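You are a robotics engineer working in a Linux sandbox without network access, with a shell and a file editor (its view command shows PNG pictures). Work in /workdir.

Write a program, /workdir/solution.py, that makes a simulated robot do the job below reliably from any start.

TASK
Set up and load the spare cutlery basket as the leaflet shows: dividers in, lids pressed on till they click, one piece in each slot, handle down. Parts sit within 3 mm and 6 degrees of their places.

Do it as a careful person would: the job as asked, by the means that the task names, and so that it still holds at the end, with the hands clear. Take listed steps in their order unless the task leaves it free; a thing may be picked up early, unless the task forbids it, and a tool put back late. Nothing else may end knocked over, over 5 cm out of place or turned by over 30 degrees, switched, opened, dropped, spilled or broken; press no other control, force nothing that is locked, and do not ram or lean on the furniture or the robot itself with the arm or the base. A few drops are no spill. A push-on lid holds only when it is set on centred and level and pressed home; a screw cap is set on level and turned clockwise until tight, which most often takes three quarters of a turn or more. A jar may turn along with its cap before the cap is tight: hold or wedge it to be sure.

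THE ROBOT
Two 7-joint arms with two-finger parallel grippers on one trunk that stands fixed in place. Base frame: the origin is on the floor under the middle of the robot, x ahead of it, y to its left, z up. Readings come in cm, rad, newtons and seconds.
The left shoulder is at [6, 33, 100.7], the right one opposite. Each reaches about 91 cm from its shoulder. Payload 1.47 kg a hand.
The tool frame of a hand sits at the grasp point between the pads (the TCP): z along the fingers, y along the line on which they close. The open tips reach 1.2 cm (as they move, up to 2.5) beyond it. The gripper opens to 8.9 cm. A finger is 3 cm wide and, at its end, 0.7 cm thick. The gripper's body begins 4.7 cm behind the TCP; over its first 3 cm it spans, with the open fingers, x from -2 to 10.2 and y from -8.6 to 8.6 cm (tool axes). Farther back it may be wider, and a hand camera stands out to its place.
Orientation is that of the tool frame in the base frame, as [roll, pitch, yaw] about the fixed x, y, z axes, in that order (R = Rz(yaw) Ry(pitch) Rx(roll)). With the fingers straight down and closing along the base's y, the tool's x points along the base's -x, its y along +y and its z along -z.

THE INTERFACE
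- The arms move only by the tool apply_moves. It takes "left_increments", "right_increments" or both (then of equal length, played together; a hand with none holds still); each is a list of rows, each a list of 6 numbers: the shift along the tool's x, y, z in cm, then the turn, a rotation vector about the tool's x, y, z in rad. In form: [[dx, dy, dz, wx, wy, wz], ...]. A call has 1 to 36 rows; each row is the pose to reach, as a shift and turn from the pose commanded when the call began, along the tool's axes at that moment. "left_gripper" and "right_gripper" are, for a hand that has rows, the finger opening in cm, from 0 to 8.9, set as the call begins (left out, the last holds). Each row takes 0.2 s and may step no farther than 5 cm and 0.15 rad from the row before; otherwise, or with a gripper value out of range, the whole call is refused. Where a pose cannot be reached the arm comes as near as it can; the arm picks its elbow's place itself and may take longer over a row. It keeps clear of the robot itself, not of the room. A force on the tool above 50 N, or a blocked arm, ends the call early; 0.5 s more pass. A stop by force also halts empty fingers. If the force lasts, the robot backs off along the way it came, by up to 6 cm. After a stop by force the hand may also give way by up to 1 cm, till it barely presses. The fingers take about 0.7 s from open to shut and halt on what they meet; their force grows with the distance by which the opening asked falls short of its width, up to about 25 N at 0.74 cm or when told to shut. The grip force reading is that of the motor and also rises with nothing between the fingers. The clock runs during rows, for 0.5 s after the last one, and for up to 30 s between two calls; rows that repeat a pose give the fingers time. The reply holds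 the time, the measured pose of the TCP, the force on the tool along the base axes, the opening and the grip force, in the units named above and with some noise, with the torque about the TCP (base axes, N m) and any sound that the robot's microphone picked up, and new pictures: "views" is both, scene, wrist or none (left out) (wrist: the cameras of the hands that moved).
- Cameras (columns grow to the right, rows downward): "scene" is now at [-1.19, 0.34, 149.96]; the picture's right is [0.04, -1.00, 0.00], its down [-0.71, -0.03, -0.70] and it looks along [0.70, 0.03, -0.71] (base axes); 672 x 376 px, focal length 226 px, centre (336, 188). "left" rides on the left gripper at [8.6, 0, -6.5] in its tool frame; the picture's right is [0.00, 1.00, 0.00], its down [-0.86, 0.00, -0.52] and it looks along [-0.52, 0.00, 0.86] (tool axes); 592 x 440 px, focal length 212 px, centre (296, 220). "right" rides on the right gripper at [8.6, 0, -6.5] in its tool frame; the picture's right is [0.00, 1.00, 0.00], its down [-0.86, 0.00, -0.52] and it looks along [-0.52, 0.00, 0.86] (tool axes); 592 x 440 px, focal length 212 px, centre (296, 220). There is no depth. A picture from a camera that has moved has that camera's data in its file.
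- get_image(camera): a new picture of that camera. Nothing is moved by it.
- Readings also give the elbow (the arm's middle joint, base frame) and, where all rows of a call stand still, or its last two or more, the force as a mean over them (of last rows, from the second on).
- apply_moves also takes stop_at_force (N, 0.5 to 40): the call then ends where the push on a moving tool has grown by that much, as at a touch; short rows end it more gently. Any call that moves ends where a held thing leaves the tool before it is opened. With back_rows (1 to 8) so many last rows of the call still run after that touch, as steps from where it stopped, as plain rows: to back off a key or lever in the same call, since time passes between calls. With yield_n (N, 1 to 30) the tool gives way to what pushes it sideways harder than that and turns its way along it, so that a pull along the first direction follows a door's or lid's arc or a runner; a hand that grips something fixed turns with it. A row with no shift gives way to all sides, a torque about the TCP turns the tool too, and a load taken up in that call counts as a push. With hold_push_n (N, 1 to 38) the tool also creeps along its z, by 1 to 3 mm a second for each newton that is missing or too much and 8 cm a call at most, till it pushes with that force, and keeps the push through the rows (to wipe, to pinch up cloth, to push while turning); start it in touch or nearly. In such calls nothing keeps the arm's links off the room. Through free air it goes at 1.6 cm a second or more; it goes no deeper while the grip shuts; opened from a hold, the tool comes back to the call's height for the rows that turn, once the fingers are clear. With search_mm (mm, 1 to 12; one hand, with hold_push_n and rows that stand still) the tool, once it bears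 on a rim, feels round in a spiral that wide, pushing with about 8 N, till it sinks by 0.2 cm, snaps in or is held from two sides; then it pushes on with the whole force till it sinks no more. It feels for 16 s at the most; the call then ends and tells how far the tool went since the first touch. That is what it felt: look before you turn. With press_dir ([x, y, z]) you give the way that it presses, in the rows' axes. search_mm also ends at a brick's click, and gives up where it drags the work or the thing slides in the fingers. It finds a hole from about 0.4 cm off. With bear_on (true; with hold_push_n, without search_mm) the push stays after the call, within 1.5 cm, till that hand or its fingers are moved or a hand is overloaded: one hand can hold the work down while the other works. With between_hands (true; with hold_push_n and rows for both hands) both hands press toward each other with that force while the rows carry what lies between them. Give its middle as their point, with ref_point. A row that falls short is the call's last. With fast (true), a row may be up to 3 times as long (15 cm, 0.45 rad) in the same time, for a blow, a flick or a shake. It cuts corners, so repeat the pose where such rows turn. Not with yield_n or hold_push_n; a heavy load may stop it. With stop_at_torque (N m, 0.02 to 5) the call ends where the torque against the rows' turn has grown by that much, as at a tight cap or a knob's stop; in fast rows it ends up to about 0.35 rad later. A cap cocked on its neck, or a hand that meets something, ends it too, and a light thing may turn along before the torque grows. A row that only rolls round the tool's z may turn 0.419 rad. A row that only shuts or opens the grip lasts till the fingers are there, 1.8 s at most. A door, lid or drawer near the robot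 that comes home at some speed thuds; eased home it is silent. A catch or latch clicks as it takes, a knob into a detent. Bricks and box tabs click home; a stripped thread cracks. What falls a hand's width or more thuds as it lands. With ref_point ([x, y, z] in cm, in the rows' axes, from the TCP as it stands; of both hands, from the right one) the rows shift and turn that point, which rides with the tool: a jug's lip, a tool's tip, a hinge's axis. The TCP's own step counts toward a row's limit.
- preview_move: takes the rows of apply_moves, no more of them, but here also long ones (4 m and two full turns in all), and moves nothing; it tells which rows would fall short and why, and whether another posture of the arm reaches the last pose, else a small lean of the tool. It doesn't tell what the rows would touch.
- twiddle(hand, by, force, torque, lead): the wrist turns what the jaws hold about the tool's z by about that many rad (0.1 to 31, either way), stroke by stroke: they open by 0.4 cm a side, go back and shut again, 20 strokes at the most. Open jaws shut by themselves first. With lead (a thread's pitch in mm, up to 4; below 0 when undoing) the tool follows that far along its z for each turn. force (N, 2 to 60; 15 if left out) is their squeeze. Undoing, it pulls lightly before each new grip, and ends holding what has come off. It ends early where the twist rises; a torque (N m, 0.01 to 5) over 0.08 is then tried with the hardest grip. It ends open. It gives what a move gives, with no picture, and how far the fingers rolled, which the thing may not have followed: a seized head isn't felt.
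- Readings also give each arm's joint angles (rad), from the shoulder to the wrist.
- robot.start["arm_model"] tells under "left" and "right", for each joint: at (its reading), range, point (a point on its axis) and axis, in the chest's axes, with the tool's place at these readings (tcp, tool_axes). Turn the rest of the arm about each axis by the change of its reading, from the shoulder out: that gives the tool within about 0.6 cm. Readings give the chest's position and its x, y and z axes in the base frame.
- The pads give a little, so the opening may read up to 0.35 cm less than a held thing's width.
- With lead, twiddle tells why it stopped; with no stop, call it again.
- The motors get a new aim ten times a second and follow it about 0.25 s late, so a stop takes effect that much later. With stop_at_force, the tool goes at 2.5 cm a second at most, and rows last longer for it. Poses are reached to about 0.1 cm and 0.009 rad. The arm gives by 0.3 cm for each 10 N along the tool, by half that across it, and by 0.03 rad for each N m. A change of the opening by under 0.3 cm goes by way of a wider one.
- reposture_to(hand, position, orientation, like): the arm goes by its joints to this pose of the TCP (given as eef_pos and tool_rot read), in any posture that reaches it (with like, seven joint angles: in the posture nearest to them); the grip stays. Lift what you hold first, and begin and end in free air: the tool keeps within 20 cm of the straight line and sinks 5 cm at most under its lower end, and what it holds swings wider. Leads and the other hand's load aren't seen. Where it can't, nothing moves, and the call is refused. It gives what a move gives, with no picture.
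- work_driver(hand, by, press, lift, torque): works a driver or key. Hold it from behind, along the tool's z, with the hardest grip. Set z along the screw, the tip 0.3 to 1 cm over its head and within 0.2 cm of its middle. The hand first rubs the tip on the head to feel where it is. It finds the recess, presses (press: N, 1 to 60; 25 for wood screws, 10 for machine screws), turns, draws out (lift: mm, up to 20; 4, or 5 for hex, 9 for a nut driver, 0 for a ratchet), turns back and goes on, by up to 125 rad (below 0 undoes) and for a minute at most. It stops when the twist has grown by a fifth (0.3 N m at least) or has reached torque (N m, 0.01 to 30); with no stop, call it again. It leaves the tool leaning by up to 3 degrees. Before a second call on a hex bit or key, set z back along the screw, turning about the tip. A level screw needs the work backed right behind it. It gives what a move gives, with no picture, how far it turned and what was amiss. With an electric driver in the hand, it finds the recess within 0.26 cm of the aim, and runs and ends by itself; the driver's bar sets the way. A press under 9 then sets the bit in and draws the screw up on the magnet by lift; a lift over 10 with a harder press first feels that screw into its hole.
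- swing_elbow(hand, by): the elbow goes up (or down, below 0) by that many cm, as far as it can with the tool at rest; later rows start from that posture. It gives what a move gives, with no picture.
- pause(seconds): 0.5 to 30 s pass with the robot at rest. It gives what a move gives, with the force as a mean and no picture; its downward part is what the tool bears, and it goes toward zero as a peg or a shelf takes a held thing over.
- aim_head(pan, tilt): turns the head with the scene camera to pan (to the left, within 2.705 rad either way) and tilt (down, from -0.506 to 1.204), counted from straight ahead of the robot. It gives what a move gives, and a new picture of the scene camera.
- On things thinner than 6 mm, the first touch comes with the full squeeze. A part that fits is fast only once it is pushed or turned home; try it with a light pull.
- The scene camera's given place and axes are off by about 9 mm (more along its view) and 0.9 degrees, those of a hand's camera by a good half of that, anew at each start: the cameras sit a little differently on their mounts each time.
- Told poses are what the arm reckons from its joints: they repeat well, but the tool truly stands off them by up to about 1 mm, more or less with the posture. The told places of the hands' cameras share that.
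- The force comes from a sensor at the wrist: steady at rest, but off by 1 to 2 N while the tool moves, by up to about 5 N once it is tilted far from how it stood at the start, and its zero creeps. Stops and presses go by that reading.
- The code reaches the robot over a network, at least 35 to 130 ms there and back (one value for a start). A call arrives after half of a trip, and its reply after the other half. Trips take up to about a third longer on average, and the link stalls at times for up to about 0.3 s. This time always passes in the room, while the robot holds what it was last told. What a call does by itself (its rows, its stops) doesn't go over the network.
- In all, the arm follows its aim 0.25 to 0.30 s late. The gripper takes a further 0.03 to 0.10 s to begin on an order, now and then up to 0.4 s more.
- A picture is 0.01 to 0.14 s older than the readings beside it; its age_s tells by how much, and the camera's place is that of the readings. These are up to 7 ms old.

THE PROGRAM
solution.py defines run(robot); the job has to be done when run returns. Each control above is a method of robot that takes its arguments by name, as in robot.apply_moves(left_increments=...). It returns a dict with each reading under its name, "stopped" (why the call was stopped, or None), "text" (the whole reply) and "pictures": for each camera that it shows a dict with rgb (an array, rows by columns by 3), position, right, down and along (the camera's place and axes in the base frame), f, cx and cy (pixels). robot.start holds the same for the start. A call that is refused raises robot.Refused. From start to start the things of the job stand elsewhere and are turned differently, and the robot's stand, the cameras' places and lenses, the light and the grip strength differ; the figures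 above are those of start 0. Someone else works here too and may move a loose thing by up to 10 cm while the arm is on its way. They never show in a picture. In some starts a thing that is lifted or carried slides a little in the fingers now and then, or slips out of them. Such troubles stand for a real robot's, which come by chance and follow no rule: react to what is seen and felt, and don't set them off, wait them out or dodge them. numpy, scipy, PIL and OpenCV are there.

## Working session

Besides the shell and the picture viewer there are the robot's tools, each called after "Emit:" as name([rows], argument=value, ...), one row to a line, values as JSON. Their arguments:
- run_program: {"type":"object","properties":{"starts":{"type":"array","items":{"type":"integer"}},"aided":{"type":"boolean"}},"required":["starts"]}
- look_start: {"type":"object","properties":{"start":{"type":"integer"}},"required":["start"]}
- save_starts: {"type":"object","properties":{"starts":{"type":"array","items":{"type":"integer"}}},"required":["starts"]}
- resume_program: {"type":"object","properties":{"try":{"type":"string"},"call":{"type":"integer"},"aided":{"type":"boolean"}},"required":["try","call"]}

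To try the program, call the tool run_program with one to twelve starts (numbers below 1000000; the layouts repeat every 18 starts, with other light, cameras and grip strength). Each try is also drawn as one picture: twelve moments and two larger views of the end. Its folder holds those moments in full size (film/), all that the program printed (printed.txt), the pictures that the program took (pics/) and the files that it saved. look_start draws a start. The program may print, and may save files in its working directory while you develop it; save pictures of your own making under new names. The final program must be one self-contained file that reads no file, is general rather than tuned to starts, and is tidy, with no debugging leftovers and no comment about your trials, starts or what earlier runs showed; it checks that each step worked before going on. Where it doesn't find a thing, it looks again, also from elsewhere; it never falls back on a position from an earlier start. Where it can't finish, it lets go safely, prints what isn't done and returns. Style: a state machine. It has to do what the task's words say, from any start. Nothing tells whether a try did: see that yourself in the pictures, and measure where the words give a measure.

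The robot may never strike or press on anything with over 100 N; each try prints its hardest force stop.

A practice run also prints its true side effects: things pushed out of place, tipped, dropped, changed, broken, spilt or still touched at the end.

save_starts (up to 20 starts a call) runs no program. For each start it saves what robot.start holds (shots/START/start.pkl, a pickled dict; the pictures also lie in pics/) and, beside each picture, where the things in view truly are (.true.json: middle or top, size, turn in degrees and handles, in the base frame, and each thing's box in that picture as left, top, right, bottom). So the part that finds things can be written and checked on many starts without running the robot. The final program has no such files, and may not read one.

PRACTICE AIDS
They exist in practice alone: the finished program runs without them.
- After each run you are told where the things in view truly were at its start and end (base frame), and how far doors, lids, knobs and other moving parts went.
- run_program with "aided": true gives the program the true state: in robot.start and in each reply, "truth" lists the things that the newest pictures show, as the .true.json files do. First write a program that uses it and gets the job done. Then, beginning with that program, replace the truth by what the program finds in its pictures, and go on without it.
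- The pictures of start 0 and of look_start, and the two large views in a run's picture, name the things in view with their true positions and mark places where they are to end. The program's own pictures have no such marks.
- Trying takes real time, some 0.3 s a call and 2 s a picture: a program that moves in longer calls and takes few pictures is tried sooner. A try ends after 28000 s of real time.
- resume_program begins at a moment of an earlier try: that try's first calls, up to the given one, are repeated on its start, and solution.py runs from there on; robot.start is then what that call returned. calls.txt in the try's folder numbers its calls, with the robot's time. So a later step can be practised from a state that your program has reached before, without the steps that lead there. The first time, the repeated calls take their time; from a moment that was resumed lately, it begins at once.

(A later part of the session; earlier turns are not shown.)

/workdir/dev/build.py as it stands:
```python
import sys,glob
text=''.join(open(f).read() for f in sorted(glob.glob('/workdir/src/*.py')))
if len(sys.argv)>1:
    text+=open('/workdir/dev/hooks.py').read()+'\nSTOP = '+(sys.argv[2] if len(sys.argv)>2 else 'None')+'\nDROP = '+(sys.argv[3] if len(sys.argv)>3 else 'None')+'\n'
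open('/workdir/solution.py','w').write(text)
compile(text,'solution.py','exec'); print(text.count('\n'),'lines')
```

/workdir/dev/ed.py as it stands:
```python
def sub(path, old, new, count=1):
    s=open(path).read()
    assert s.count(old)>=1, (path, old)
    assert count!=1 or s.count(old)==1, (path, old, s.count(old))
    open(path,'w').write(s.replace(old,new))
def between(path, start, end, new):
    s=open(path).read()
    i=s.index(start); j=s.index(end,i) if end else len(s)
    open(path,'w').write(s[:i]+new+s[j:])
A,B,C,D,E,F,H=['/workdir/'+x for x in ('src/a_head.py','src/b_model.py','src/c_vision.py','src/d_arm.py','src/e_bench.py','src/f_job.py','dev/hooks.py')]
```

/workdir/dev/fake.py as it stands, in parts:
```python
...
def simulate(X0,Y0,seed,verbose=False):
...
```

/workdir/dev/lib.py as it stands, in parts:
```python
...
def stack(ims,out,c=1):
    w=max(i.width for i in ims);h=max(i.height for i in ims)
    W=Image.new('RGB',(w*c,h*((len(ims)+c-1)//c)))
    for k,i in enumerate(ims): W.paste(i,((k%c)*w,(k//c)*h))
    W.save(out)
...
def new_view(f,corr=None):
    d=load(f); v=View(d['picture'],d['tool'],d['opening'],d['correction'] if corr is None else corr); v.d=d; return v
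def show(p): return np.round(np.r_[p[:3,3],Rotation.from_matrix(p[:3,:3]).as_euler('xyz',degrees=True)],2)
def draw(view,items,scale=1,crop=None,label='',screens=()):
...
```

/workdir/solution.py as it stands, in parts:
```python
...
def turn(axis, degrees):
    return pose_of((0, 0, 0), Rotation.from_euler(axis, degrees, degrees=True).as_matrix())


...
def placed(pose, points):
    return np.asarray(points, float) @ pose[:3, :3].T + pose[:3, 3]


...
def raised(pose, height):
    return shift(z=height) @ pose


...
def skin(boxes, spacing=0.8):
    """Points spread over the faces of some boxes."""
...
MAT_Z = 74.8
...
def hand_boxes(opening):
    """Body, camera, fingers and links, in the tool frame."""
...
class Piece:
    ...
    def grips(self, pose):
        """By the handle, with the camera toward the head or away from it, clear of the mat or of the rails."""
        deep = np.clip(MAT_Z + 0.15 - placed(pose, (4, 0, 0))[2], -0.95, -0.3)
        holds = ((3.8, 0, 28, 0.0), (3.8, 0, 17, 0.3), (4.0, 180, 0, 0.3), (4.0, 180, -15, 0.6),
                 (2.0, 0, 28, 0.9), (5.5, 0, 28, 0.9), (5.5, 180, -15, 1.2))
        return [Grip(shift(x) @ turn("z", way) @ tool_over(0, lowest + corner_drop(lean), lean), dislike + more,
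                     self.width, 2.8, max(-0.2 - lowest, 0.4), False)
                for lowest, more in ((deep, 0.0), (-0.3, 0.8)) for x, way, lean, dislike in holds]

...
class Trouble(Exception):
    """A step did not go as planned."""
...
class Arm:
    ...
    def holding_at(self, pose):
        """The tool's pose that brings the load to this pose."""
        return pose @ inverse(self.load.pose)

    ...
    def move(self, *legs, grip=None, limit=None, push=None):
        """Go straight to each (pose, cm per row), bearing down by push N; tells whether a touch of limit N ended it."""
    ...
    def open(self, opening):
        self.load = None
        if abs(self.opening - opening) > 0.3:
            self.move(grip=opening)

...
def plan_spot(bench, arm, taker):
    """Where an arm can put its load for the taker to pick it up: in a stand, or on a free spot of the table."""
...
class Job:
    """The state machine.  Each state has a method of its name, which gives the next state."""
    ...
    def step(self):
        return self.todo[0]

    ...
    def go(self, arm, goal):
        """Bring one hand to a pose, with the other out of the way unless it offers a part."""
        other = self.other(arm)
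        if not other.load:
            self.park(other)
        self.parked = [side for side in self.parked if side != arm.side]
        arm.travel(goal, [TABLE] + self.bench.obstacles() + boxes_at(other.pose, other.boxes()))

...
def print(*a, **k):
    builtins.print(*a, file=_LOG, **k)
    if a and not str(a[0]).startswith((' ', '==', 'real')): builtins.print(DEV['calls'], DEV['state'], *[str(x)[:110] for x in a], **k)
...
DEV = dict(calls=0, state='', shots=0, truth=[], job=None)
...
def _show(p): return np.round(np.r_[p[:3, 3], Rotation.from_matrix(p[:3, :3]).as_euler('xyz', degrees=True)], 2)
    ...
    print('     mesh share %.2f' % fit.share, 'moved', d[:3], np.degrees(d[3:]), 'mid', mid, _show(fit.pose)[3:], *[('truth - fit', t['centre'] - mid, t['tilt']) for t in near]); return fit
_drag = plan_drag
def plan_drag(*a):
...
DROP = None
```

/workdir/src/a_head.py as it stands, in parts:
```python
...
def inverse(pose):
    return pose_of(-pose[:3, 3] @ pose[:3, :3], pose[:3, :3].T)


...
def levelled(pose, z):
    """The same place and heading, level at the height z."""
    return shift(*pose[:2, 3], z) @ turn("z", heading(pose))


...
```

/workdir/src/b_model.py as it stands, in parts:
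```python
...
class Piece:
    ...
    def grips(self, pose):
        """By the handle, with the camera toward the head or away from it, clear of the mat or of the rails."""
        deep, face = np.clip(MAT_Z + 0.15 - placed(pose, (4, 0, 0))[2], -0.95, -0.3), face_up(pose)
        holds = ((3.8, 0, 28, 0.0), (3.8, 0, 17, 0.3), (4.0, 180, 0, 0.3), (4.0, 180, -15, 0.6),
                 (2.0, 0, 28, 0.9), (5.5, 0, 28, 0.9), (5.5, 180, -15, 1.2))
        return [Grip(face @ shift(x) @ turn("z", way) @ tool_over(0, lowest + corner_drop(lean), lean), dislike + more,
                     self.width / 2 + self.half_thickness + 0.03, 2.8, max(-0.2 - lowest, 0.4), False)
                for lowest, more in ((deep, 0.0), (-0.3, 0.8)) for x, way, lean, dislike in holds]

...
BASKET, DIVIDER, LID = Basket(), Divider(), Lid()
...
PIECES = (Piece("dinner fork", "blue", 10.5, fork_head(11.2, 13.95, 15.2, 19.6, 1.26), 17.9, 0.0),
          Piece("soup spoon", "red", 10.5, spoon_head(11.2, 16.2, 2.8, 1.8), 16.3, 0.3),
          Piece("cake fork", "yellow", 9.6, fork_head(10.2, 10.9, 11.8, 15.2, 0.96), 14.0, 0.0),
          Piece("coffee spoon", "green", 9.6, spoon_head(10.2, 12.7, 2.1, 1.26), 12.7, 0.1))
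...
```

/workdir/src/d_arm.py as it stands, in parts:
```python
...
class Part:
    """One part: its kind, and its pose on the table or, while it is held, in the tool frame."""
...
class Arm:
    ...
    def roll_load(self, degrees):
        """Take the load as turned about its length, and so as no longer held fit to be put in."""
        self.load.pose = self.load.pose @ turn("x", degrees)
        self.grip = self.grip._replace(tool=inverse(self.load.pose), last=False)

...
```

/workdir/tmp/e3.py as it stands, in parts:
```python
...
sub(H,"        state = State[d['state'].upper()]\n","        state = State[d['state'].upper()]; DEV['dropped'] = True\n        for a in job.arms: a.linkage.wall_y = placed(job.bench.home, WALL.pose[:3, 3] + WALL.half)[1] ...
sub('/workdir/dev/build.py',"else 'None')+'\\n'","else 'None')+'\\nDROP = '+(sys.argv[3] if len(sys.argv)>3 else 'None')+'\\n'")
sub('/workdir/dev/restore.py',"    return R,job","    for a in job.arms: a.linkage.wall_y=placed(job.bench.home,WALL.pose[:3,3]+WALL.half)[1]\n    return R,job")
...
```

```bash
cd /workdir; python3 - <<'EOF'
import sys; sys.path.insert(0,'dev')
from ed import *
sub(B,'self.width / 2 + self.half_thickness + 0.03, 2.8,','1.15, 2.8,')
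sub(B,'''        """By the handle, with the camera toward the head or away from it, clear of the mat or of the rails."""
''','''        """By the handle, with the camera toward the head or away from it, clear of the mat or of the rails.

        The width lies between the handle's width and its thickness, as the piece may be on its side.
        """
''')
sub('dev/build.py',"open('/workdir/solution.py','w')","if len(sys.argv)>4: text+=open(sys.argv[4]).read()\nopen('/workdir/solution.py','w')")
sub(H,"_drag = plan_drag",'''_back = shows_back
def shows_back(*a):
    r = _back(*a); print('     shows back', r); return r
_drag = plan_drag''')
EOF
cat > dev/x_spoons.py <<'EOF'

STEPS = [s for s in STEPS if s.label in ('divider 1', 'lid 2', 'lid 4', 'soup spoon 1', 'soup spoon 2', 'coffee spoon 1', 'coffee spoon 2')]
_choose2, _pick2, _DONE = Job.choose, Job.pick, set()
def _choose(self):
    if self.todo and self.step.label.endswith('spoon 1') and self.step.label not in _DONE:
        _DONE.add(self.step.label)
        part = next(p for p in self.bench.loose if p.kind is self.step.kind); part.pose = part.pose @ turn('x', 180)
        print('     PRETEND face down')
    return _choose2(self)
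def _pick(self):
    out = _pick2(self); arm = self.arm
    if self.step.label.endswith('spoon 2') and self.step.label not in _DONE and arm.load:
        _DONE.add(self.step.label); rng = np.random.default_rng(DEV['seed'] + len(_DONE))
        arm.roll_load(rng.choice((-1, 1)) * rng.uniform(50, 80)); spot = plan_spot(self.bench, arm, arm); tool = arm.holding_at(spot)
        self.go(arm, raised(tool, 9)); low = placed(tool, skin(hand_boxes(4.0)))[:, 2].min()
        arm.move((raised(tool, MAT_Z + rng.uniform(0.5, 3) - low), 2)); print('     DROP', _show(arm.pose)); arm.open(4.0)
        raise Trouble('made-up slip')
    return out
Job.choose, Job.pick = _choose, _pick
EOF
python3 dev/build.py dev None None dev/x_spoons.py; sed -n 1,200p dev/fake.py | head -70
```

```text
2202 lines
"""Kinematic stand-in: no physics, no vision.  python3 dev/fake.py X0 Y0 seed [v]"""
from lib import *
import lib, traceback
G=lib.__dict__
class FakeRobot:
    class Refused(Exception): pass
    def __init__(s,verbose):
        s.start=load('/workdir/shots/6/start.pkl'); s.r={k:v for k,v in s.start.items() if k!='pictures'}; s.L=linkages(); s.v=verbose; s.t=0; s.n=0; s.width=0; s.worst=0
    def setp(s,h,p,q):
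        s.r[h+'_eef_pos']=p[:3,3].tolist(); s.r[h+'_tool_rot']=Rotation.from_matrix(p[:3,:3]).as_euler('xyz').tolist(); s.r[h+'_joint angles']=list(q)
    def reply(s,stopped=None,text=''): s.n+=1; return dict(s.r,text=text,stopped=stopped)
    def apply_moves(s,**a):
        for h in ('left','right'):
            if h+'_increments' in a:
                p0=tool_of(s.r,h); q=np.array([s.r[h+'_joint angles']]); rows=a[h+'_increments']; text=''
                p=p0@nudge(np.array(rows[-1])); q,st=s.L[h].solve(np.array([p]),q,ease=(0.3,)*6)
                if np.isinf(st[0]): text='out of reach'
                else: s.worst=max(s.worst,st[0])
                s.setp(h,p,q[0]); s.t+=.2*len(rows)+.7
                if h+'_gripper' in a:
                    g=a[h+'_gripper']; s.r[h+'_gripper_width']=g if g>0 else s.width
                if s.v: print('   ',h[0],'move',show(p),np.round(q[0],1),np.round(st,1))
        return s.reply(text=text+' heard: snap')
    def reposture_to(s,hand,position,orientation,like):
        s.t+=1+np.abs(np.array(like)-s.r[hand+'_joint angles']).max()*1.6
        p=pose_of(position,Rotation.from_euler('xyz',orientation).as_matrix()); s.setp(hand,p,like)
        if s.v: print('   ',hand[0],'swing',show(p),np.round(like,1))
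        return s.reply()
def scene(X0,Y0,seed):
    rng=np.random.default_rng(seed); parts=[Part(DIVIDER,shift(X0,Y0+d,MAT_Z)) for d in (5.2,0,-5.2)]
    for k,ys in zip(PIECES,((41.5,37.1,32.7),(27.9,22.8,17.7),(-18.3,-22.7,-27.1),(-31.6,-36,-40.4))): parts+=[Part(k,shift(X0+5.5,Y0+y,76.2)) for y in ys]
    for y in (39,18,-16,-37):
        for _ in range(500):
            if abs(y)>30 and rng.random()<.3: p=shift(X0+rng.uniform(0,10),Y0+np.sign(y)*rng.uniform(49,54),MAT_Z-.8)@turn('z',rng.uniform(0,180))
            else: p=shift(X0+rng.uniform(-4.5,0),Y0+y+rng.uniform(-4,5),MAT_Z)@turn('z',rng.uniform(0,180))
            if clearance(skin(boxes_at(p,LID.boxes)),[b for o in parts for b in o.boxes()+boxes_at(o.pose,o.kind.holder)])>1.0: break
        parts.append(Part(LID,p))
    return shift(X0+16.2,Y0-1.95,MAT_Z),parts
class FakeView:
    def tint_at(s,n,p): return np.full(len(p),50.)
def simulate(X0,Y0,seed,verbose=False):
    R=FakeRobot(verbose); job=Job(R); B,parts=scene(X0,Y0,seed)
    Arm.look=lambda s: FakeView()
    G['guess_baskets']=lambda v,c: [B]
    G['calibrate']=lambda v,b: (np.eye(4),Fit(b,1))
    G['refine']=lambda views,pose,*a,**k: Fit(pose,1)
    G['match_mesh']=lambda v,p,*a: Fit(p,1)
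    G['match_piece']=lambda v,pose,*a,**k: pose
    G['stands_out']=lambda *a: True; G['twist_of']=lambda *a: 0.0; G['lying_pose']=lambda v,p,k: p
    def fp(view,kind,centre,size,*a,**k):
        src=job.bench.loose if job.bench.front is not None else parts
        return [p.pose for p in src if p.kind is kind and (np.abs(middle_of(p)[:2]-centre)<size).all()]
    G['find_parts']=fp
    close=Arm.__dict__.get('_close') or Arm.close; Arm._close=close
    def cl(s,l,w): R.width=w.width; close(s,l,w); R.width=0
    Arm.close=cl
    state=State.FIND_BASKET; log=[]; t=time.process_time()
    while state is not State.DONE:
        try:
            if verbose: print(state.name,job.todo[0].label if job.todo else '')
            was=state; state=getattr(job,state.name.lower())()
            if was is State.CHOOSE and state is State.PICK: log.append(job.plan.arm.side[0]+str(job.plan.grip)+('R' if job.plan.relay else '')+'(%.1f)'%job.plan.cost)
            if len(log)>40: raise Trouble('loop')
        except Trouble as e:
            log.append(f'!! {job.todo[0].label if job.todo else ""} {state.name}: {e}')
            if verbose: traceback.print_exc()
            break
    print((X0,Y0,seed),'t %.0f calls %d cpu %.0f worst %.1f'%(R.t,R.n,time.process_time()-t,R.worst),*log,flush=True); return job
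if __name__=='__main__':
    if len(sys.argv)>3: simulate(float(sys.argv[1]),float(sys.argv[2]),int(sys.argv[3]),len(sys.argv)>4)
```

```bash
cd /workdir; export OMP_NUM_THREADS=1; python3 - <<'EOF'
import sys; sys.path.insert(0,'dev')
from ed import *
sub('dev/fake.py',"class FakeView:\n","class FakeView:\n    camera=turn('x',180)\n")
sub('dev/fake.py',"    G['stands_out']=lambda *a: True;","    backs=set()\n    def sb(v,p,k):\n        new=k.bulge>0 and k.name not in backs; backs.add(k.name); return new\n    G['shows_back']=sb; G['stands_out']=lambda *a: True;")
sub('dev/fake.py',"G['lying_pose']=lambda v,p,k: p","G['lying_pose']=lambda v,p,k: levelled(p,p[2,3])")
EOF
cat > tmp/fk.py <<'EOF'
import sys; sys.path.insert(0,'dev')
import fake, lib
from lib import *
G=lib.__dict__
G['STEPS']=[s for s in STEPS if s.label in ('lid 2', 'lid 4', 'soup spoon 1', 'coffee spoon 1')]
pp=G['plan_passing']
def spy(bench,giver,held,taker,step,most=np.inf):
    r=pp(bench,giver,held,taker,step,most)
    if most==np.inf and held.tool[2,2]>0: print('   flipped offer',giver.side,round(r.cost,2),show(inverse(bench.front)@r.offer) if r.offer is not None else None)
    return r
G['plan_passing']=spy
for X0,Y0 in eval(sys.argv[1]): fake.simulate(X0,Y0,1)
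EOF
(python3 tmp/fk.py "[(63,-5.5),(63,4.5),(58,-.5),(53,-5.5),(48,4.5)]" > tmp/fk1.txt 2>&1 &  python3 tmp/fk.py "[(48,-10.5),(48,-15.5),(43,-5.5),(43,-.5)]" > tmp/fk2.txt 2>&1; wait); cat tmp/fk1.txt tmp/fk2.txt
```

```text
   flipped offer left 1.2 [  0.    -0.21  15.5  180.   -30.   -90.  ]
   flipped offer left 0.54 [  0.    -0.21  15.5  180.   -30.   -90.  ]
The basket is set up and loaded.
(63, -5.5, 1) t 406 calls 177 cpu 24 worst 1.0 l1(3.9) r0(3.3) l1(4.3) l0(1.3) r1R(8.5) l2(4.0) l0(0.6)
   flipped offer right 1.0 [  0.     0.21  15.5  180.   -30.    90.  ]
   flipped offer left 0.82 [  0.    -0.21  15.5  180.   -30.   -90.  ]
The basket is set up and loaded.
(63, 4.5, 1) t 420 calls 181 cpu 26 worst 0.5 l0(3.1) l1(4.0) l1R(9.0) r0(3.9) r1(1.3) r1R(8.7) l2(3.9) l0(0.9)
   flipped offer left 0.74 [  0.    -0.21  15.5  180.   -30.   -90.  ]
   flipped offer left 0.4 [ -3.34  -2.21  13.98 180.   -42.   -60.  ]
The basket is set up and loaded.
(58, -0.5, 1) t 417 calls 176 cpu 22 worst 1.4 l0(3.1) r0(3.8) l1(3.8) l0(0.8) r1R(8.4) l2(3.6) l0(0.5)
   flipped offer left 0.34 [ -3.34   5.79  13.98 180.   -42.   -60.  ]
   flipped offer left 0.36 [ -3.9   14.75  15.5  180.   -30.   -60.  ]
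The basket is set up and loaded.
(53, -5.5, 1) t 386 calls 167 cpu 18 worst 0.3 r0(3.1) r0(3.1) l1(3.6) l0(0.4) r0(6.4) l2(0.7)
   flipped offer left 0.37 [ -3.34  -2.21  13.98 180.   -42.   -60.  ]
   flipped offer left 0.36 [ -3.34  -2.21  13.98 180.   -42.   -60.  ]
The basket is set up and loaded.
(48, 4.5, 1) t 402 calls 172 cpu 18 worst 0.5 l0(3.1) l0(3.3) l1(3.6) l0(0.5) r1(3.6) l0(0.4)
   flipped offer right 0.46 [ -3.34   2.21  13.98 180.   -42.    60.  ]
   flipped offer left 0.43 [  0.    -1.31  13.98 180.   -42.   -90.  ]
The basket is set up and loaded.
(48, -10.5, 1) t 434 calls 180 cpu 24 worst 1.2 r0(3.0) r0(3.1) l1(3.6) r0(0.6) r1R(8.5) l2(3.7) l2(0.7)
   flipped offer left 0.35 [  0.     6.69  13.98 180.   -42.   -90.  ]
   flipped offer left 0.66 [  0.     7.79  15.5  180.   -30.   -90.  ]
The basket is set up and loaded.
(48, -15.5, 1) t 441 calls 182 cpu 27 worst 0.8 r0(3.0) r0(3.1) l1(3.6) l2(0.7) r1R(8.7) l2(3.9) l3(2.1)
   flipped offer right 0.47 [ -3.9    1.25  15.5  180.   -30.    60.  ]
   flipped offer left 0.41 [ -3.34  -2.21  13.98 180.   -42.   -60.  ]
The basket is set up and loaded.
(43, -5.5, 1) t 405 calls 172 cpu 19 worst 1.3 r0(3.0) r0(3.1) l1(3.7) r0(0.6) r1(3.7) l0(0.5)
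   flipped offer right 0.44 [ -3.9    1.25  15.5  180.   -30.    60.  ]
   flipped offer left 0.42 [ -3.9   -1.25  15.5  180.   -30.   -60.  ]
The basket is set up and loaded.
(43, -0.5, 1) t 402 calls 172 cpu 18 worst 0.9 r0(3.0) r0(3.1) l1(3.7) r0(0.5) r1(3.7) l0(0.5)
```

Emit:
run_program(starts=[108,109,110,114,116,125], aided=true)

```text
start 108: the program ran to its end; ended at 398 s after 196 calls; force stops 0; side effects: cb soup spoon1 is still touched; picture: runs/020_start108/film.png
truly, at the start (base frame, cm): basket divider middle [63.0, -0.3, 78.4], turned -90.0 degrees; basket divider middle [63.0, -5.5, 78.4], turned -90.0 degrees; basket divider middle [63.0, -10.7, 78.4], turned -90.0 degrees; dinner fork middle [78.3, 36.0, 76.2], turned -90.0 degrees; dinner fork middle [78.3, 31.6, 76.2], turned -90.0 degrees; dinner fork middle [78.3, 27.2, 76.2], turned -90.0 degrees; soup spoon middle [78.0, 22.4, 76.1], turned -90.0 degrees; soup spoon middle [78.0, 17.3, 76.1], turned -90.0 degrees; soup spoon middle [78.0, 12.2, 76.1], turned -90.0 degrees; cake fork middle [76.1, -23.8, 76.2], turned -90.0 degrees; cake fork middle [76.1, -28.2, 76.2], turned -90.0 degrees; cake fork middle [76.1, -32.6, 76.2], turned -90.0 degrees; coffee spoon middle [75.9, -37.1, 76.2], turned -90.0 degrees; coffee spoon middle [75.9, -41.5, 76.2], turned -90.0 degrees; coffee spoon middle [75.9, -45.9, 76.2], turned -90.0 degrees; slotted lid middle [60.2, 40.5, 75.7], turned -130.0 degrees
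truly, at the end (base frame, cm): basket divider middle [79.3, -1.3, 78.8], turned -90.0 degrees; basket divider middle [63.0, -5.5, 78.4], turned -90.0 degrees; basket divider middle [63.0, -10.7, 78.4], turned -90.0 degrees; dinner fork middle [78.3, 36.0, 76.2], turned -90.0 degrees; dinner fork middle [78.3, 31.6, 76.2], turned -90.0 degrees; dinner fork middle [78.3, 27.2, 76.2], turned -90.0 degrees; soup spoon middle [82.9, -4.3, 84.7], turned -90.0 degrees; soup spoon middle [38.3, 41.5, 102.1], turned -130.0 degrees; soup spoon middle [78.0, 12.2, 76.1], turned -90.0 degrees; cake fork middle [76.1, -23.8, 76.2], turned -90.0 degrees; cake fork middle [76.1, -28.2, 76.2], turned -90.0 degrees; cake fork middle [76.1, -32.6, 76.2], turned -90.0 degrees; coffee spoon middle [75.9, -37.1, 76.2], turned -90.0 degrees; coffee spoon middle [75.9, -41.5, 76.2], turned -90.0 degrees; coffee spoon middle [75.9, -45.9, 76.2], turned -90.0 degrees; slotted lid middle [79.3, -4.4, 83.7], turned -90.0 degrees
77 press_lid lid 2: the left arm was stopped: stopped in row 3 (left hand): the held thing left the tool; the commanded pos
193 pick soup spoon 2: there is no way to lay the soup spoon down
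196 hand_over soup spoon 2: there is no way to hand the part over
196 lay_down soup spoon 2: there is no way to lay the soup spoon down
196 hand_over soup spoon 2: there is no way to hand the part over
196 lay_down soup spoon 2: there is no way to lay the soup spoon down
196 hand_over soup spoon 2: there is no way to hand the part over
196 lay_down soup spoon 2: there is no way to lay the soup spoon down
196 hand_over soup spoon 2: there is no way to hand the part over
196 finish Not done: soup spoon 2, coffee spoon 1, coffee spoon 2
196 finish The left hand stays where it is: there is no way to lay the soup spoon down

start 109: the program ran to its end; ended at 451 s after 246 calls; force stops 0; side effects: cb soup spoon1 is still touched; picture: runs/020_start109/film.png
truly, at the start (base frame, cm): basket divider middle [53.0, 4.7, 78.4], turned -90.0 degrees; basket divider middle [53.0, -0.5, 78.4], turned -90.0 degrees; basket divider middle [53.0, -5.7, 78.4], turned -90.0 degrees; dinner fork middle [68.3, 41.0, 76.2], turned -90.0 degrees; dinner fork middle [68.3, 36.6, 76.2], turned -90.0 degrees; dinner fork middle [68.3, 32.2, 76.2], turned -90.0 degrees; soup spoon middle [68.0, 27.4, 76.1], turned -90.0 degrees; soup spoon middle [68.0, 22.3, 76.1], turned -90.0 degrees; soup spoon middle [68.0, 17.2, 76.1], turned -90.0 degrees; cake fork middle [66.1, -18.8, 76.2], turned -90.0 degrees; cake fork middle [66.1, -23.2, 76.2], turned -90.0 degrees; cake fork middle [66.1, -27.6, 76.2], turned -90.0 degrees; coffee spoon middle [65.9, -32.1, 76.2], turned -90.0 degrees; coffee spoon middle [65.9, -36.5, 76.2], turned -90.0 degrees; coffee spoon middle [65.9, -40.9, 76.2], turned -90.0 degrees; slotted lid middle [50.5, 35.0, 75.9], turned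 3.0 degrees
truly, at the end (base frame, cm): basket divider middle [69.4, 3.7, 78.8], turned -90.0 degrees; basket divider middle [53.0, -0.5, 78.4], turned -90.0 degrees; basket divider middle [53.0, -5.7, 78.4], turned -90.0 degrees; dinner fork middle [68.3, 41.0, 76.2], turned -90.0 degrees; dinner fork middle [68.3, 36.6, 76.2], turned -90.0 degrees; dinner fork middle [68.3, 32.2, 76.2], turned -90.0 degrees; soup spoon middle [72.8, 0.7, 84.7], turned -90.0 degrees; soup spoon middle [68.0, 22.3, 93.5], turned -89.0 degrees; soup spoon middle [68.0, 17.2, 76.1], turned -90.0 degrees; cake fork middle [66.1, -18.8, 76.2], turned -90.0 degrees; cake fork middle [66.1, -23.2, 76.2], turned -90.0 degrees; cake fork middle [66.1, -27.6, 76.2], turned -90.0 degrees; coffee spoon middle [65.9, -32.1, 76.2], turned -90.0 degrees; coffee spoon middle [65.9, -36.5, 76.2], turned -90.0 degrees; coffee spoon middle [65.9, -40.9, 76.2], turned -90.0 degrees; slotted lid middle [69.3, 0.7, 83.7], turned -90.0 degrees
106 hand_over soup spoon 1: reposture_to was refused: it found no way there; nothing moved
171 hand_over soup spoon 1: the part does not stay as it is offered
236 pick soup spoon 2: there is no way to lay the soup spoon down
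239 recover soup spoon 2: the right arm found no free way
240 lay_down soup spoon 2: there is no way to lay the soup spoon down
241 recover soup spoon 2: the right arm found no free way
242 lay_down soup spoon 2: there is no way to lay the soup spoon down
243 recover soup spoon 2: the right arm found no free way
244 lay_down soup spoon 2: there is no way to lay the soup spoon down
245 recover soup spoon 2: the right arm found no free way
245 finish Not done: soup spoon 2, coffee spoon 1, coffee spoon 2
246 finish The right hand stays where it is: there is no way to lay the soup spoon down

start 110: the program ran to its end; ended at 682 s after 369 calls; force stops 0; side effects: cb coffee spoon1 is still touched; picture: runs/020_start110/film.png
truly, at the start (base frame, cm): basket divider middle [48.0, 9.7, 78.4], turned -90.0 degrees; basket divider middle [48.0, 4.5, 78.4], turned -90.0 degrees; basket divider middle [48.0, -0.7, 78.4], turned -90.0 degrees; dinner fork middle [63.3, 46.0, 76.2], turned -90.0 degrees; dinner fork middle [63.3, 41.6, 76.2], turned -90.0 degrees; dinner fork middle [63.3, 37.2, 76.2], turned -90.0 degrees; soup spoon middle [63.0, 32.4, 76.1], turned -90.0 degrees; soup spoon middle [63.0, 27.3, 76.1], turned -90.0 degrees; soup spoon middle [63.0, 22.2, 76.1], turned -90.0 degrees; cake fork middle [61.1, -13.8, 76.2], turned -90.0 degrees; cake fork middle [61.1, -18.2, 76.2], turned -90.0 degrees; cake fork middle [61.1, -22.6, 76.2], turned -90.0 degrees; coffee spoon middle [60.9, -27.1, 76.2], turned -90.0 degrees; coffee spoon middle [60.9, -31.5, 76.2], turned -90.0 degrees; coffee spoon middle [60.9, -35.9, 76.2], turned -90.0 degrees; slotted lid middle [45.1, 49.3, 75.9], turned 159.0 degrees
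truly, at the end (base frame, cm): basket divider middle [64.3, 8.7, 78.8], turned -90.0 degrees; basket divider middle [48.0, 4.5, 78.4], turned -90.0 degrees; basket divider middle [48.0, -0.7, 78.4], turned -90.0 degrees; dinner fork middle [63.3, 46.0, 76.2], turned -90.0 degrees; dinner fork middle [63.3, 41.6, 76.2], turned -90.0 degrees; dinner fork middle [63.3, 37.2, 76.2], turned -90.0 degrees; soup spoon middle [67.8, 5.7, 84.7], turned -92.0 degrees; soup spoon middle [52.8, 22.6, 75.3], turned 1.0 degrees; soup spoon middle [64.5, 5.7, 84.7], turned -90.0 degrees; cake fork middle [61.1, -13.8, 76.2], turned -90.0 degrees; cake fork middle [61.1, -18.2, 76.2], turned -90.0 degrees; cake fork middle [61.1, -22.6, 76.2], turned -90.0 degrees; coffee spoon middle [67.7, -6.3, 82.6], turned -87.0 degrees; coffee spoon middle [38.2, -41.5, 103.3], turned -50.0 degrees; coffee spoon middle [60.9, -35.9, 76.2], turned -90.0 degrees; slotted lid middle [64.3, 5.7, 83.7], turned 90.0 degrees
183 pick soup spoon 2: reposture_to was refused: it found no way there; nothing moved
190 hand_over soup spoon 2: the soup spoon does not sit in the fingers as it should
201 lay_down soup spoon 2: reposture_to was refused: it found no way there; nothing moved
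276 hand_over coffee spoon 1: the part does not stay as it is offered
366 pick coffee spoon 2: there is no way to lay the coffee spoon down
369 hand_over coffee spoon 2: there is no way to hand the part over
369 lay_down coffee spoon 2: there is no way to lay the coffee spoon down
369 hand_over coffee spoon 2: there is no way to hand the part over
369 lay_down coffee spoon 2: there is no way to lay the coffee spoon down
369 hand_over coffee spoon 2: there is no way to hand the part over
369 lay_down coffee spoon 2: there is no way to lay the coffee spoon down
369 hand_over coffee spoon 2: there is no way to hand the part over
369 finish Not done: coffee spoon 2
369 finish The right hand stays where it is: there is no way to lay the coffee spoon down

start 114: the program ran to its end; ended at 391 s after 215 calls; force stops 0; side effects: cb soup spoon1 is still touched; picture: runs/020_start114/film.png
truly, at the start (base frame, cm): basket divider middle [43.0, -0.3, 78.4], turned -90.0 degrees; basket divider middle [43.0, -5.5, 78.4], turned -90.0 degrees; basket divider middle [43.0, -10.7, 78.4], turned -90.0 degrees; dinner fork middle [58.3, 36.0, 76.2], turned -90.0 degrees; dinner fork middle [58.3, 31.6, 76.2], turned -90.0 degrees; dinner fork middle [58.3, 27.2, 76.2], turned -90.0 degrees; soup spoon middle [58.0, 22.4, 76.1], turned -90.0 degrees; soup spoon middle [58.0, 17.3, 76.1], turned -90.0 degrees; soup spoon middle [58.0, 12.2, 76.1], turned -90.0 degrees; cake fork middle [56.1, -23.8, 76.2], turned -90.0 degrees; cake fork middle [56.1, -28.2, 76.2], turned -90.0 degrees; cake fork middle [56.1, -32.6, 76.2], turned -90.0 degrees; coffee spoon middle [55.9, -37.1, 76.2], turned -90.0 degrees; coffee spoon middle [55.9, -41.5,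 76.2], turned -90.0 degrees; coffee spoon middle [55.9, -45.9, 76.2], turned -90.0 degrees; slotted lid middle [42.8, 36.3, 75.9], turned 12.0 degrees
truly, at the end (base frame, cm): basket divider middle [59.4, -1.3, 78.8], turned -90.0 degrees; basket divider middle [43.0, -5.5, 78.4], turned -90.0 degrees; basket divider middle [43.0, -10.7, 78.4], turned -90.0 degrees; dinner fork middle [58.3, 36.0, 76.2], turned -90.0 degrees; dinner fork middle [58.3, 31.6, 76.2], turned -90.0 degrees; dinner fork middle [58.3, 27.2, 76.2], turned -90.0 degrees; soup spoon middle [62.7, -4.3, 84.7], turned -90.0 degrees; soup spoon middle [42.2, -13.9, 93.4], turned -34.0 degrees; soup spoon middle [58.0, 12.2, 76.1], turned -90.0 degrees; cake fork middle [56.1, -23.8, 76.2], turned -90.0 degrees; cake fork middle [56.1, -28.2, 76.2], turned -90.0 degrees; cake fork middle [56.1, -32.6, 76.2], turned -90.0 degrees; coffee spoon middle [55.9, -37.1, 76.2], turned -90.0 degrees; coffee spoon middle [55.9, -41.5, 76.2], turned -90.0 degrees; coffee spoon middle [55.9, -45.9, 76.2], turned -90.0 degrees; slotted lid middle [59.3, -4.4, 83.7], turned -90.0 degrees
182 pick soup spoon 2: there is no way to lay the soup spoon down
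193 hand_over soup spoon 2: reposture_to was refused: it found no way there; nothing moved
194 lay_down soup spoon 2: there is no way to lay the soup spoon down
200 hand_over soup spoon 2: reposture_to was refused: it found no way there; nothing moved
201 lay_down soup spoon 2: there is no way to lay the soup spoon down
207 hand_over soup spoon 2: reposture_to was refused: it found no way there; nothing moved
208 lay_down soup spoon 2: there is no way to lay the soup spoon down
214 hand_over soup spoon 2: reposture_to was refused: it found no way there; nothing moved
214 finish Not done: soup spoon 2, coffee spoon 1, coffee spoon 2
215 finish The right hand stays where it is: there is no way to lay the soup spoon down

start 116: the program ran to its end; ended at 685 s after 361 calls; force stops 0; side effects: none; picture: runs/020_start116/film.png
truly, at the start (base frame, cm): basket divider middle [48.0, -10.3, 78.4], turned -90.0 degrees; basket divider middle [48.0, -15.5, 78.4], turned -90.0 degrees; basket divider middle [48.0, -20.7, 78.4], turned -90.0 degrees; dinner fork middle [63.3, 26.0, 76.2], turned -90.0 degrees; dinner fork middle [63.3, 21.6, 76.2], turned -90.0 degrees; dinner fork middle [63.3, 17.2, 76.2], turned -90.0 degrees; soup spoon middle [63.0, 12.4, 76.1], turned -90.0 degrees; soup spoon middle [63.0, 7.3, 76.1], turned -90.0 degrees; soup spoon middle [63.0, 2.2, 76.1], turned -90.0 degrees; cake fork middle [61.1, -33.8, 76.2], turned -90.0 degrees; cake fork middle [61.1, -38.2, 76.2], turned -90.0 degrees; cake fork middle [61.1, -42.6, 76.2], turned -90.0 degrees; coffee spoon middle [60.9, -47.1, 76.2], turned -90.0 degrees; coffee spoon middle [60.9, -51.5, 76.2], turned -90.0 degrees; coffee spoon middle [60.9, -55.9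, 76.2], turned -90.0 degrees; slotted lid middle [48.3, 28.3, 75.9], turned 174.0 degrees
truly, at the end (base frame, cm): basket divider middle [64.3, -11.4, 78.8], turned -90.0 degrees; basket divider middle [48.0, -15.7, 78.4], turned -90.0 degrees; basket divider middle [48.0, -20.7, 78.4], turned -90.0 degrees; dinner fork middle [63.3, 26.0, 76.2], turned -90.0 degrees; dinner fork middle [63.3, 21.6, 76.2], turned -90.0 degrees; dinner fork middle [63.3, 17.2, 76.2], turned -90.0 degrees; soup spoon middle [67.7, -14.4, 84.7], turned -90.0 degrees; soup spoon middle [47.3, -10.4, 79.6], turned 174.0 degrees; soup spoon middle [48.2, 2.7, 76.7], turned -1.0 degrees; cake fork middle [61.1, -33.8, 76.2], turned -90.0 degrees; cake fork middle [61.1, -38.2, 76.2], turned -90.0 degrees; cake fork middle [61.1, -42.6, 76.2], turned -90.0 degrees; coffee spoon middle [60.9, -47.1, 76.2], turned -90.0 degrees; coffee spoon middle [60.9, -51.5, 76.2], turned -90.0 degrees; coffee spoon middle [60.9, -55.9, 76.2], turned -90.0 degrees; slotted lid middle [64.3, -14.4, 83.7], turned 90.0 degrees
81 pick lid 4: the fingers did not get hold of the lid
170 hand_over soup spoon 1: reposture_to was refused: it found no way there; nothing moved
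220 pick soup spoon 2: made-up slip
263 hand_over soup spoon 2: the part does not stay as it is offered
279 pick soup spoon 2: the soup spoon is not where it was
304 choose soup spoon 2: no loose soup spoon is to be seen
318 choose soup spoon 2: no loose soup spoon is to be seen
332 choose soup spoon 2: no loose soup spoon is to be seen
344 choose soup spoon 2: no loose soup spoon is to be seen
359 choose soup spoon 2: no loose soup spoon is to be seen
359 finish Not done: soup spoon 2, coffee spoon 1, coffee spoon 2

start 125: the program ran to its end; ended at 394 s after 201 calls; force stops 0; side effects: cb soup spoon1 is still touched; picture: runs/020_start125/film.png
truly, at the start (base frame, cm): basket divider middle [63.0, 9.7, 78.4], turned -90.0 degrees; basket divider middle [63.0, 4.5, 78.4], turned -90.0 degrees; basket divider middle [63.0, -0.7, 78.4], turned -90.0 degrees; dinner fork middle [78.3, 46.0, 76.2], turned -90.0 degrees; dinner fork middle [78.3, 41.6, 76.2], turned -90.0 degrees; dinner fork middle [78.3, 37.2, 76.2], turned -90.0 degrees; soup spoon middle [78.0, 32.4, 76.1], turned -90.0 degrees; soup spoon middle [78.0, 27.3, 76.1], turned -90.0 degrees; soup spoon middle [78.0, 22.2, 76.1], turned -90.0 degrees; cake fork middle [76.1, -13.8, 76.2], turned -90.0 degrees; cake fork middle [76.1, -18.2, 76.2], turned -90.0 degrees; cake fork middle [76.1, -22.6, 76.2], turned -90.0 degrees; coffee spoon middle [75.9, -27.1, 76.2], turned -90.0 degrees; coffee spoon middle [75.9, -31.5, 76.2], turned -90.0 degrees; coffee spoon middle [75.9, -35.9, 76.2], turned -90.0 degrees; slotted lid middle [59.2, 41.7, 75.9], turned -48.0 degrees
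truly, at the end (base frame, cm): basket divider middle [79.4, 8.6, 78.8], turned -90.0 degrees; basket divider middle [63.0, 4.5, 78.4], turned -90.0 degrees; basket divider middle [63.0, -0.7, 78.4], turned -90.0 degrees; dinner fork middle [78.3, 46.0, 76.2], turned -90.0 degrees; dinner fork middle [78.3, 41.6, 76.2], turned -90.0 degrees; dinner fork middle [78.3, 37.2, 76.2], turned -90.0 degrees; soup spoon middle [82.8, 5.7, 84.7], turned -90.0 degrees; soup spoon middle [39.8, 40.1, 103.0], turned -130.0 degrees; soup spoon middle [78.0, 22.2, 76.1], turned -90.0 degrees; cake fork middle [76.1, -13.8, 76.2], turned -90.0 degrees; cake fork middle [76.1, -18.2, 76.2], turned -90.0 degrees; cake fork middle [76.1, -22.6, 76.2], turned -90.0 degrees; coffee spoon middle [75.9, -27.1, 76.2], turned -90.0 degrees; coffee spoon middle [75.9, -31.5, 76.2], turned -90.0 degrees; coffee spoon middle [75.9, -35.9, 76.2], turned -90.0 degrees; slotted lid middle [79.3, 5.6, 83.7], turned -90.0 degrees
198 pick soup spoon 2: there is no way to lay the soup spoon down
201 hand_over soup spoon 2: there is no way to hand the part over
201 lay_down soup spoon 2: there is no way to lay the soup spoon down
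201 hand_over soup spoon 2: there is no way to hand the part over
201 lay_down soup spoon 2: there is no way to lay the soup spoon down
201 hand_over soup spoon 2: there is no way to hand the part over
201 lay_down soup spoon 2: there is no way to lay the soup spoon down
201 hand_over soup spoon 2: there is no way to hand the part over
201 finish Not done: soup spoon 2, coffee spoon 1, coffee spoon 2
201 finish The left hand stays where it is: there is no way to lay the soup spoon down
```

```bash
cd /workdir; grep -h "shows back" runs/020_start*/log.txt | tr -s ' ' | paste -sd' ' | sed 's/shows back//g'; python3 dev/tl.py 020_start109 95 215 | cut -c1-170
```

```text
  True   False   True   False   True   False   False   True   False   True   False   True   False   True   False
 plan left [ 58.28 27.49 76.19 179.99 0. -0.16] cost 0.70 (0, np.int64(1), np.False_)
== pick soup spoon 1 (call 95
     T soup spoon [68.0, 27.4, 76.1] -90.0 90 [75.5, 76.7]
     T soup spoon [68.0, 22.3, 76.1] -90.0 90 [75.5, 76.7]
     T soup spoon [68.0, 17.2, 76.1] -90.0 90 [75.5, 76.7]
 fit soup spoon share 0.90 at [59.38 17.34 76.3 ] [ -0.06 -0.54 179.68]
 fit soup spoon share 0.88 at [59.42 27.54 76.28] [ -0.07 -0.84 179.97]
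 fit soup spoon share 0.82 at [59.42 22.38 75.71] [ 0.43 -0.21 179.2 ]
 fit soup spoon share 0.86 at [67.92 27.53 76.15] [-179.94 0.85 -0.03]
 match moved [0. 0. 0.] [ 0. -0. 0.]
 fit soup spoon share 0.86 at [67.92 27.53 76.29] [ 0. -0. -0.05]
== hand_over soup spoon 1 (call 102
soup spoon 1: reposture_to was refused: it found no way there; nothing moved
== hand_over soup spoon 1 (call 108
     T soup spoon [53.4, -8.9, 95.0] -150.0 48 [88.2, 101.7]
 HELD soup spoon truth - model [ 0.12 -0.17 -0.08] truth -150.0 48 model [179.94 -41.79 -59.85]
 HELD soup spoon truth - model [ 0.12 -0.17 -0.08] truth -150.0 48 model [179.94 -41.79 -59.85]
 match moved [0. 0. 0.] [-0. -1. 0.]
 fit soup spoon share 0.90 at [53.29 -8.78 95.04] [-179.97 -40.99 -60.02]
== insert_piece soup spoon 1 (call 125
     T soup spoon [56.3, -1.0, 96.3] 93.0 16 [86.7, 105.8]
 HELD soup spoon truth - model [-0.22 -0.11 -0.04] truth 93.0 16 model [ 145.81 -73. -144.84]
 match moved [-0.15 0. -0. ] [0. 0. 0.8]
 fit soup spoon share 0.96 at [56.58 -0.96 96.19] [ 147.63 -73.17 -146.75]
 twist 0.2
 shows back True
== lay_down soup spoon 1 (call 133
  138 t268 r app 17 [53.09, 15.75, 77.44] F [-0.2, 0.5, -0.2] w 3.55 stopped in row 12 (right hand): the force on the tool changed
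 plan left [ 53.04 33.06 75.25 180. 0. -90. ] cost 0.43 (0, np.int64(0), np.False_)
== pick soup spoon 1 (call 140
     T soup spoon [53.1, 23.2, 75.4] 0.0 90 [74.8, 76.0]
 fit soup spoon share 0.86 at [59.58 17.12 75.81] [ 0.18 0.53 -179.55]
 fit soup spoon share 0.85 at [59.77 22.34 75.81] [ 0.42 -0.72 179.85]
 fit soup spoon share 0.94 at [53.06 31.77 75.3 ] [-0.03 -0.39 89.99]
 fit soup spoon share 0.94 at [53.06 23.27 75.17] [-179.98 0.85 -90.03]
 match moved [0. 0. 0.] [0. 0. 0.]
 fit soup spoon share 0.94 at [53.06 23.28 75.3 ] [ 0. 0. -90.]
== hand_over soup spoon 1 (call 149
     T soup spoon [53.4, -9.1, 94.8] 30.0 53 [88.6, 101.0]
 HELD soup spoon truth - model [ 0.21 -0.36 -0.32] truth 30.0 53 model [-179.96 -41.79 -59.76]
 HELD soup spoon truth - model [ 0.21 -0.36 -0.32] truth 30.0 53 model [-179.96 -41.79 -59.76]
 match moved [0.15 0. 0.2 ] [ 0. -11. -0.]
 fit soup spoon share 0.80 at [53.58 -9.36 94.4 ] [179.97 -31.28 -59.65]
     T soup spoon [53.1, -8.4, 95.5] 30.0 42 [88.0, 102.9]
 HELD soup spoon truth - model [-0.18 0.34 0.35] truth 30.0 42 model [179.97 -41.82 -59.94]
 HELD soup spoon truth - model [-0.18 0.34 0.35] truth 30.0 42 model [179.97 -41.82 -59.94]
 match moved [-0.3 0. 0.2] [-0. 7. -0.]
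 fit soup spoon share 0.95 at [52.95 -8.27 95.43] [-179.7 -48.86 -60.39]
     T soup spoon [53.3, -8.9, 95.2] 30.0 49 [88.5, 101.9]
 HELD soup spoon truth - model [ 0.17 -0.15 0.04] truth 30.0 49 model [-179.96 -42.22 -60.2 ]
 HELD soup spoon truth - model [ 0.17 -0.15 0.04] truth 30.0 49 model [-179.96 -42.22 -60.2 ]
 match moved [ 0.15 -0. 0.2 ] [ 0. -7. 0.]
 fit soup spoon share 0.75 at [53.43 -9.21 94.84] [179.76 -35.7 -59.73]
     T soup spoon [53.0, -8.4, 95.4] 30.0 43 [88.1, 102.8]
 HELD soup spoon truth - model [-0.19 0.4 0.27] truth 30.0 43 model [179.78 -41.89 -59.68]
 HELD soup spoon truth - model [-0.19 0.4 0.27] truth 30.0 43 model [179.78 -41.89 -59.68]
 match moved [-0.3 0. 0.2] [0. 7. 0.]
 fit soup spoon share 0.93 at [52.89 -8.26 95.4 ] [179.96 -48.91 -59.94]
soup spoon 1: the part does not stay as it is offered
== lay_down soup spoon 1 (call 174
  184 t336 l app 17 [53.07, 10.58, 77.87] F [1.9, -0.7, 0.6] w 1.41 stopped in row 11 (left hand): the force on the tool changed b
 plan right [ 53.04 8.06 75.25 180. 0. 90. ] cost 0.39 (0, np.int64(0), np.False_)
== pick soup spoon 1 (call 186
     T soup spoon [53.1, 17.7, 75.4] 180.0 90 [74.8, 76.0]
 fit soup spoon share 0.55 at [59.73 22.27 76.03] [ -0.11 -0.48 179.92]
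 fit soup spoon share 0.74 at [53.17 17.64 75.27] [-0.06 -0.35 89.9 ]
 fit soup spoon share 0.65 at [59.82 17.17 75.95] [ -0.08 -0.73 179.45]
 fit soup spoon share 0.80 at [53.18 17.65 75.15] [179.95 0.53 89.85]
 match moved [0. 0. 0.] [ 0. -0. -0.]
 fit soup spoon share 0.79 at [53.17 17.65 75.23] [-0. 0. 89.86]
== hand_over soup spoon 1 (call 194
     T soup spoon [53.1, 7.8, 95.2] 150.0 48 [88.4, 102.0]
 HELD soup spoon truth - model [-0.12 -0.09 0.03] truth 150.0 48 model [-179.98 -42.13 60.12]
     T soup spoon [68.0, 22.3, 76.1] -90.0 90 [75.5, 76.7]
     T soup spoon [68.0, 17.2, 76.1] -90.0 90 [75.5, 76.7]
 HELD soup spoon truth - model [-0.12 -0.09 0.03] truth 150.0 48 model [-179.98 -42.13 60.12]
 match moved [0. 0. 0.] [0. 0. 0.]
 fit soup spoon share 0.93 at [53.23 7.91 95.18] [179.81 -42.12 60.41]
== insert_piece soup spoon 1 (call 210
```

```bash
cd /workdir; ls runs/020_start109/v01[5-7]*hand_over*; export OMP_NUM_THREADS=1; cat > tmp/w7.py <<'EOF'
import sys; sys.path.insert(0,'dev')
from lib import *
KINDS={'basket':BASKET,'divider':DIVIDER,'lid':LID,**{p.name:p for p in PIECES}}
def unp(o):
    if o[0]=='P': return Part(KINDS[o[1]],o[2])
    if o[0]=='L': return [unp(x) for x in o[1]]
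    return o[1]
ims=[]
for f in sys.argv[1:]:
    w=new_view(f); l=unp(w.d['load']); tool=w.tool
    if l is None: l=unp(w.d['other'][2]); tool=w.d['other'][0]
    ims.append(draw(w,[(tool@l.pose,l.kind),(tool@l.pose,l.kind.head)],1,label=f[5:]))
stack(ims,'tmp/a.png',2 if len(ims)<5 else 3)
EOF
python3 tmp/w7.py $(ls runs/020_start109/v01[5-7]*hand_over* | sed -n '5,6p') $(ls runs/020_start110/v02[67]*hand_over* | head -2)
```

```text
runs/020_start109/v0160_hand_over_l.pkl
runs/020_start109/v0161_hand_over_r.pkl
runs/020_start109/v0163_hand_over_l.pkl
runs/020_start109/v0164_hand_over_r.pkl
runs/020_start109/v0166_hand_over_l.pkl
runs/020_start109/v0167_hand_over_r.pkl
runs/020_start109/v0169_hand_over_l.pkl
runs/020_start109/v0170_hand_over_r.pkl
```

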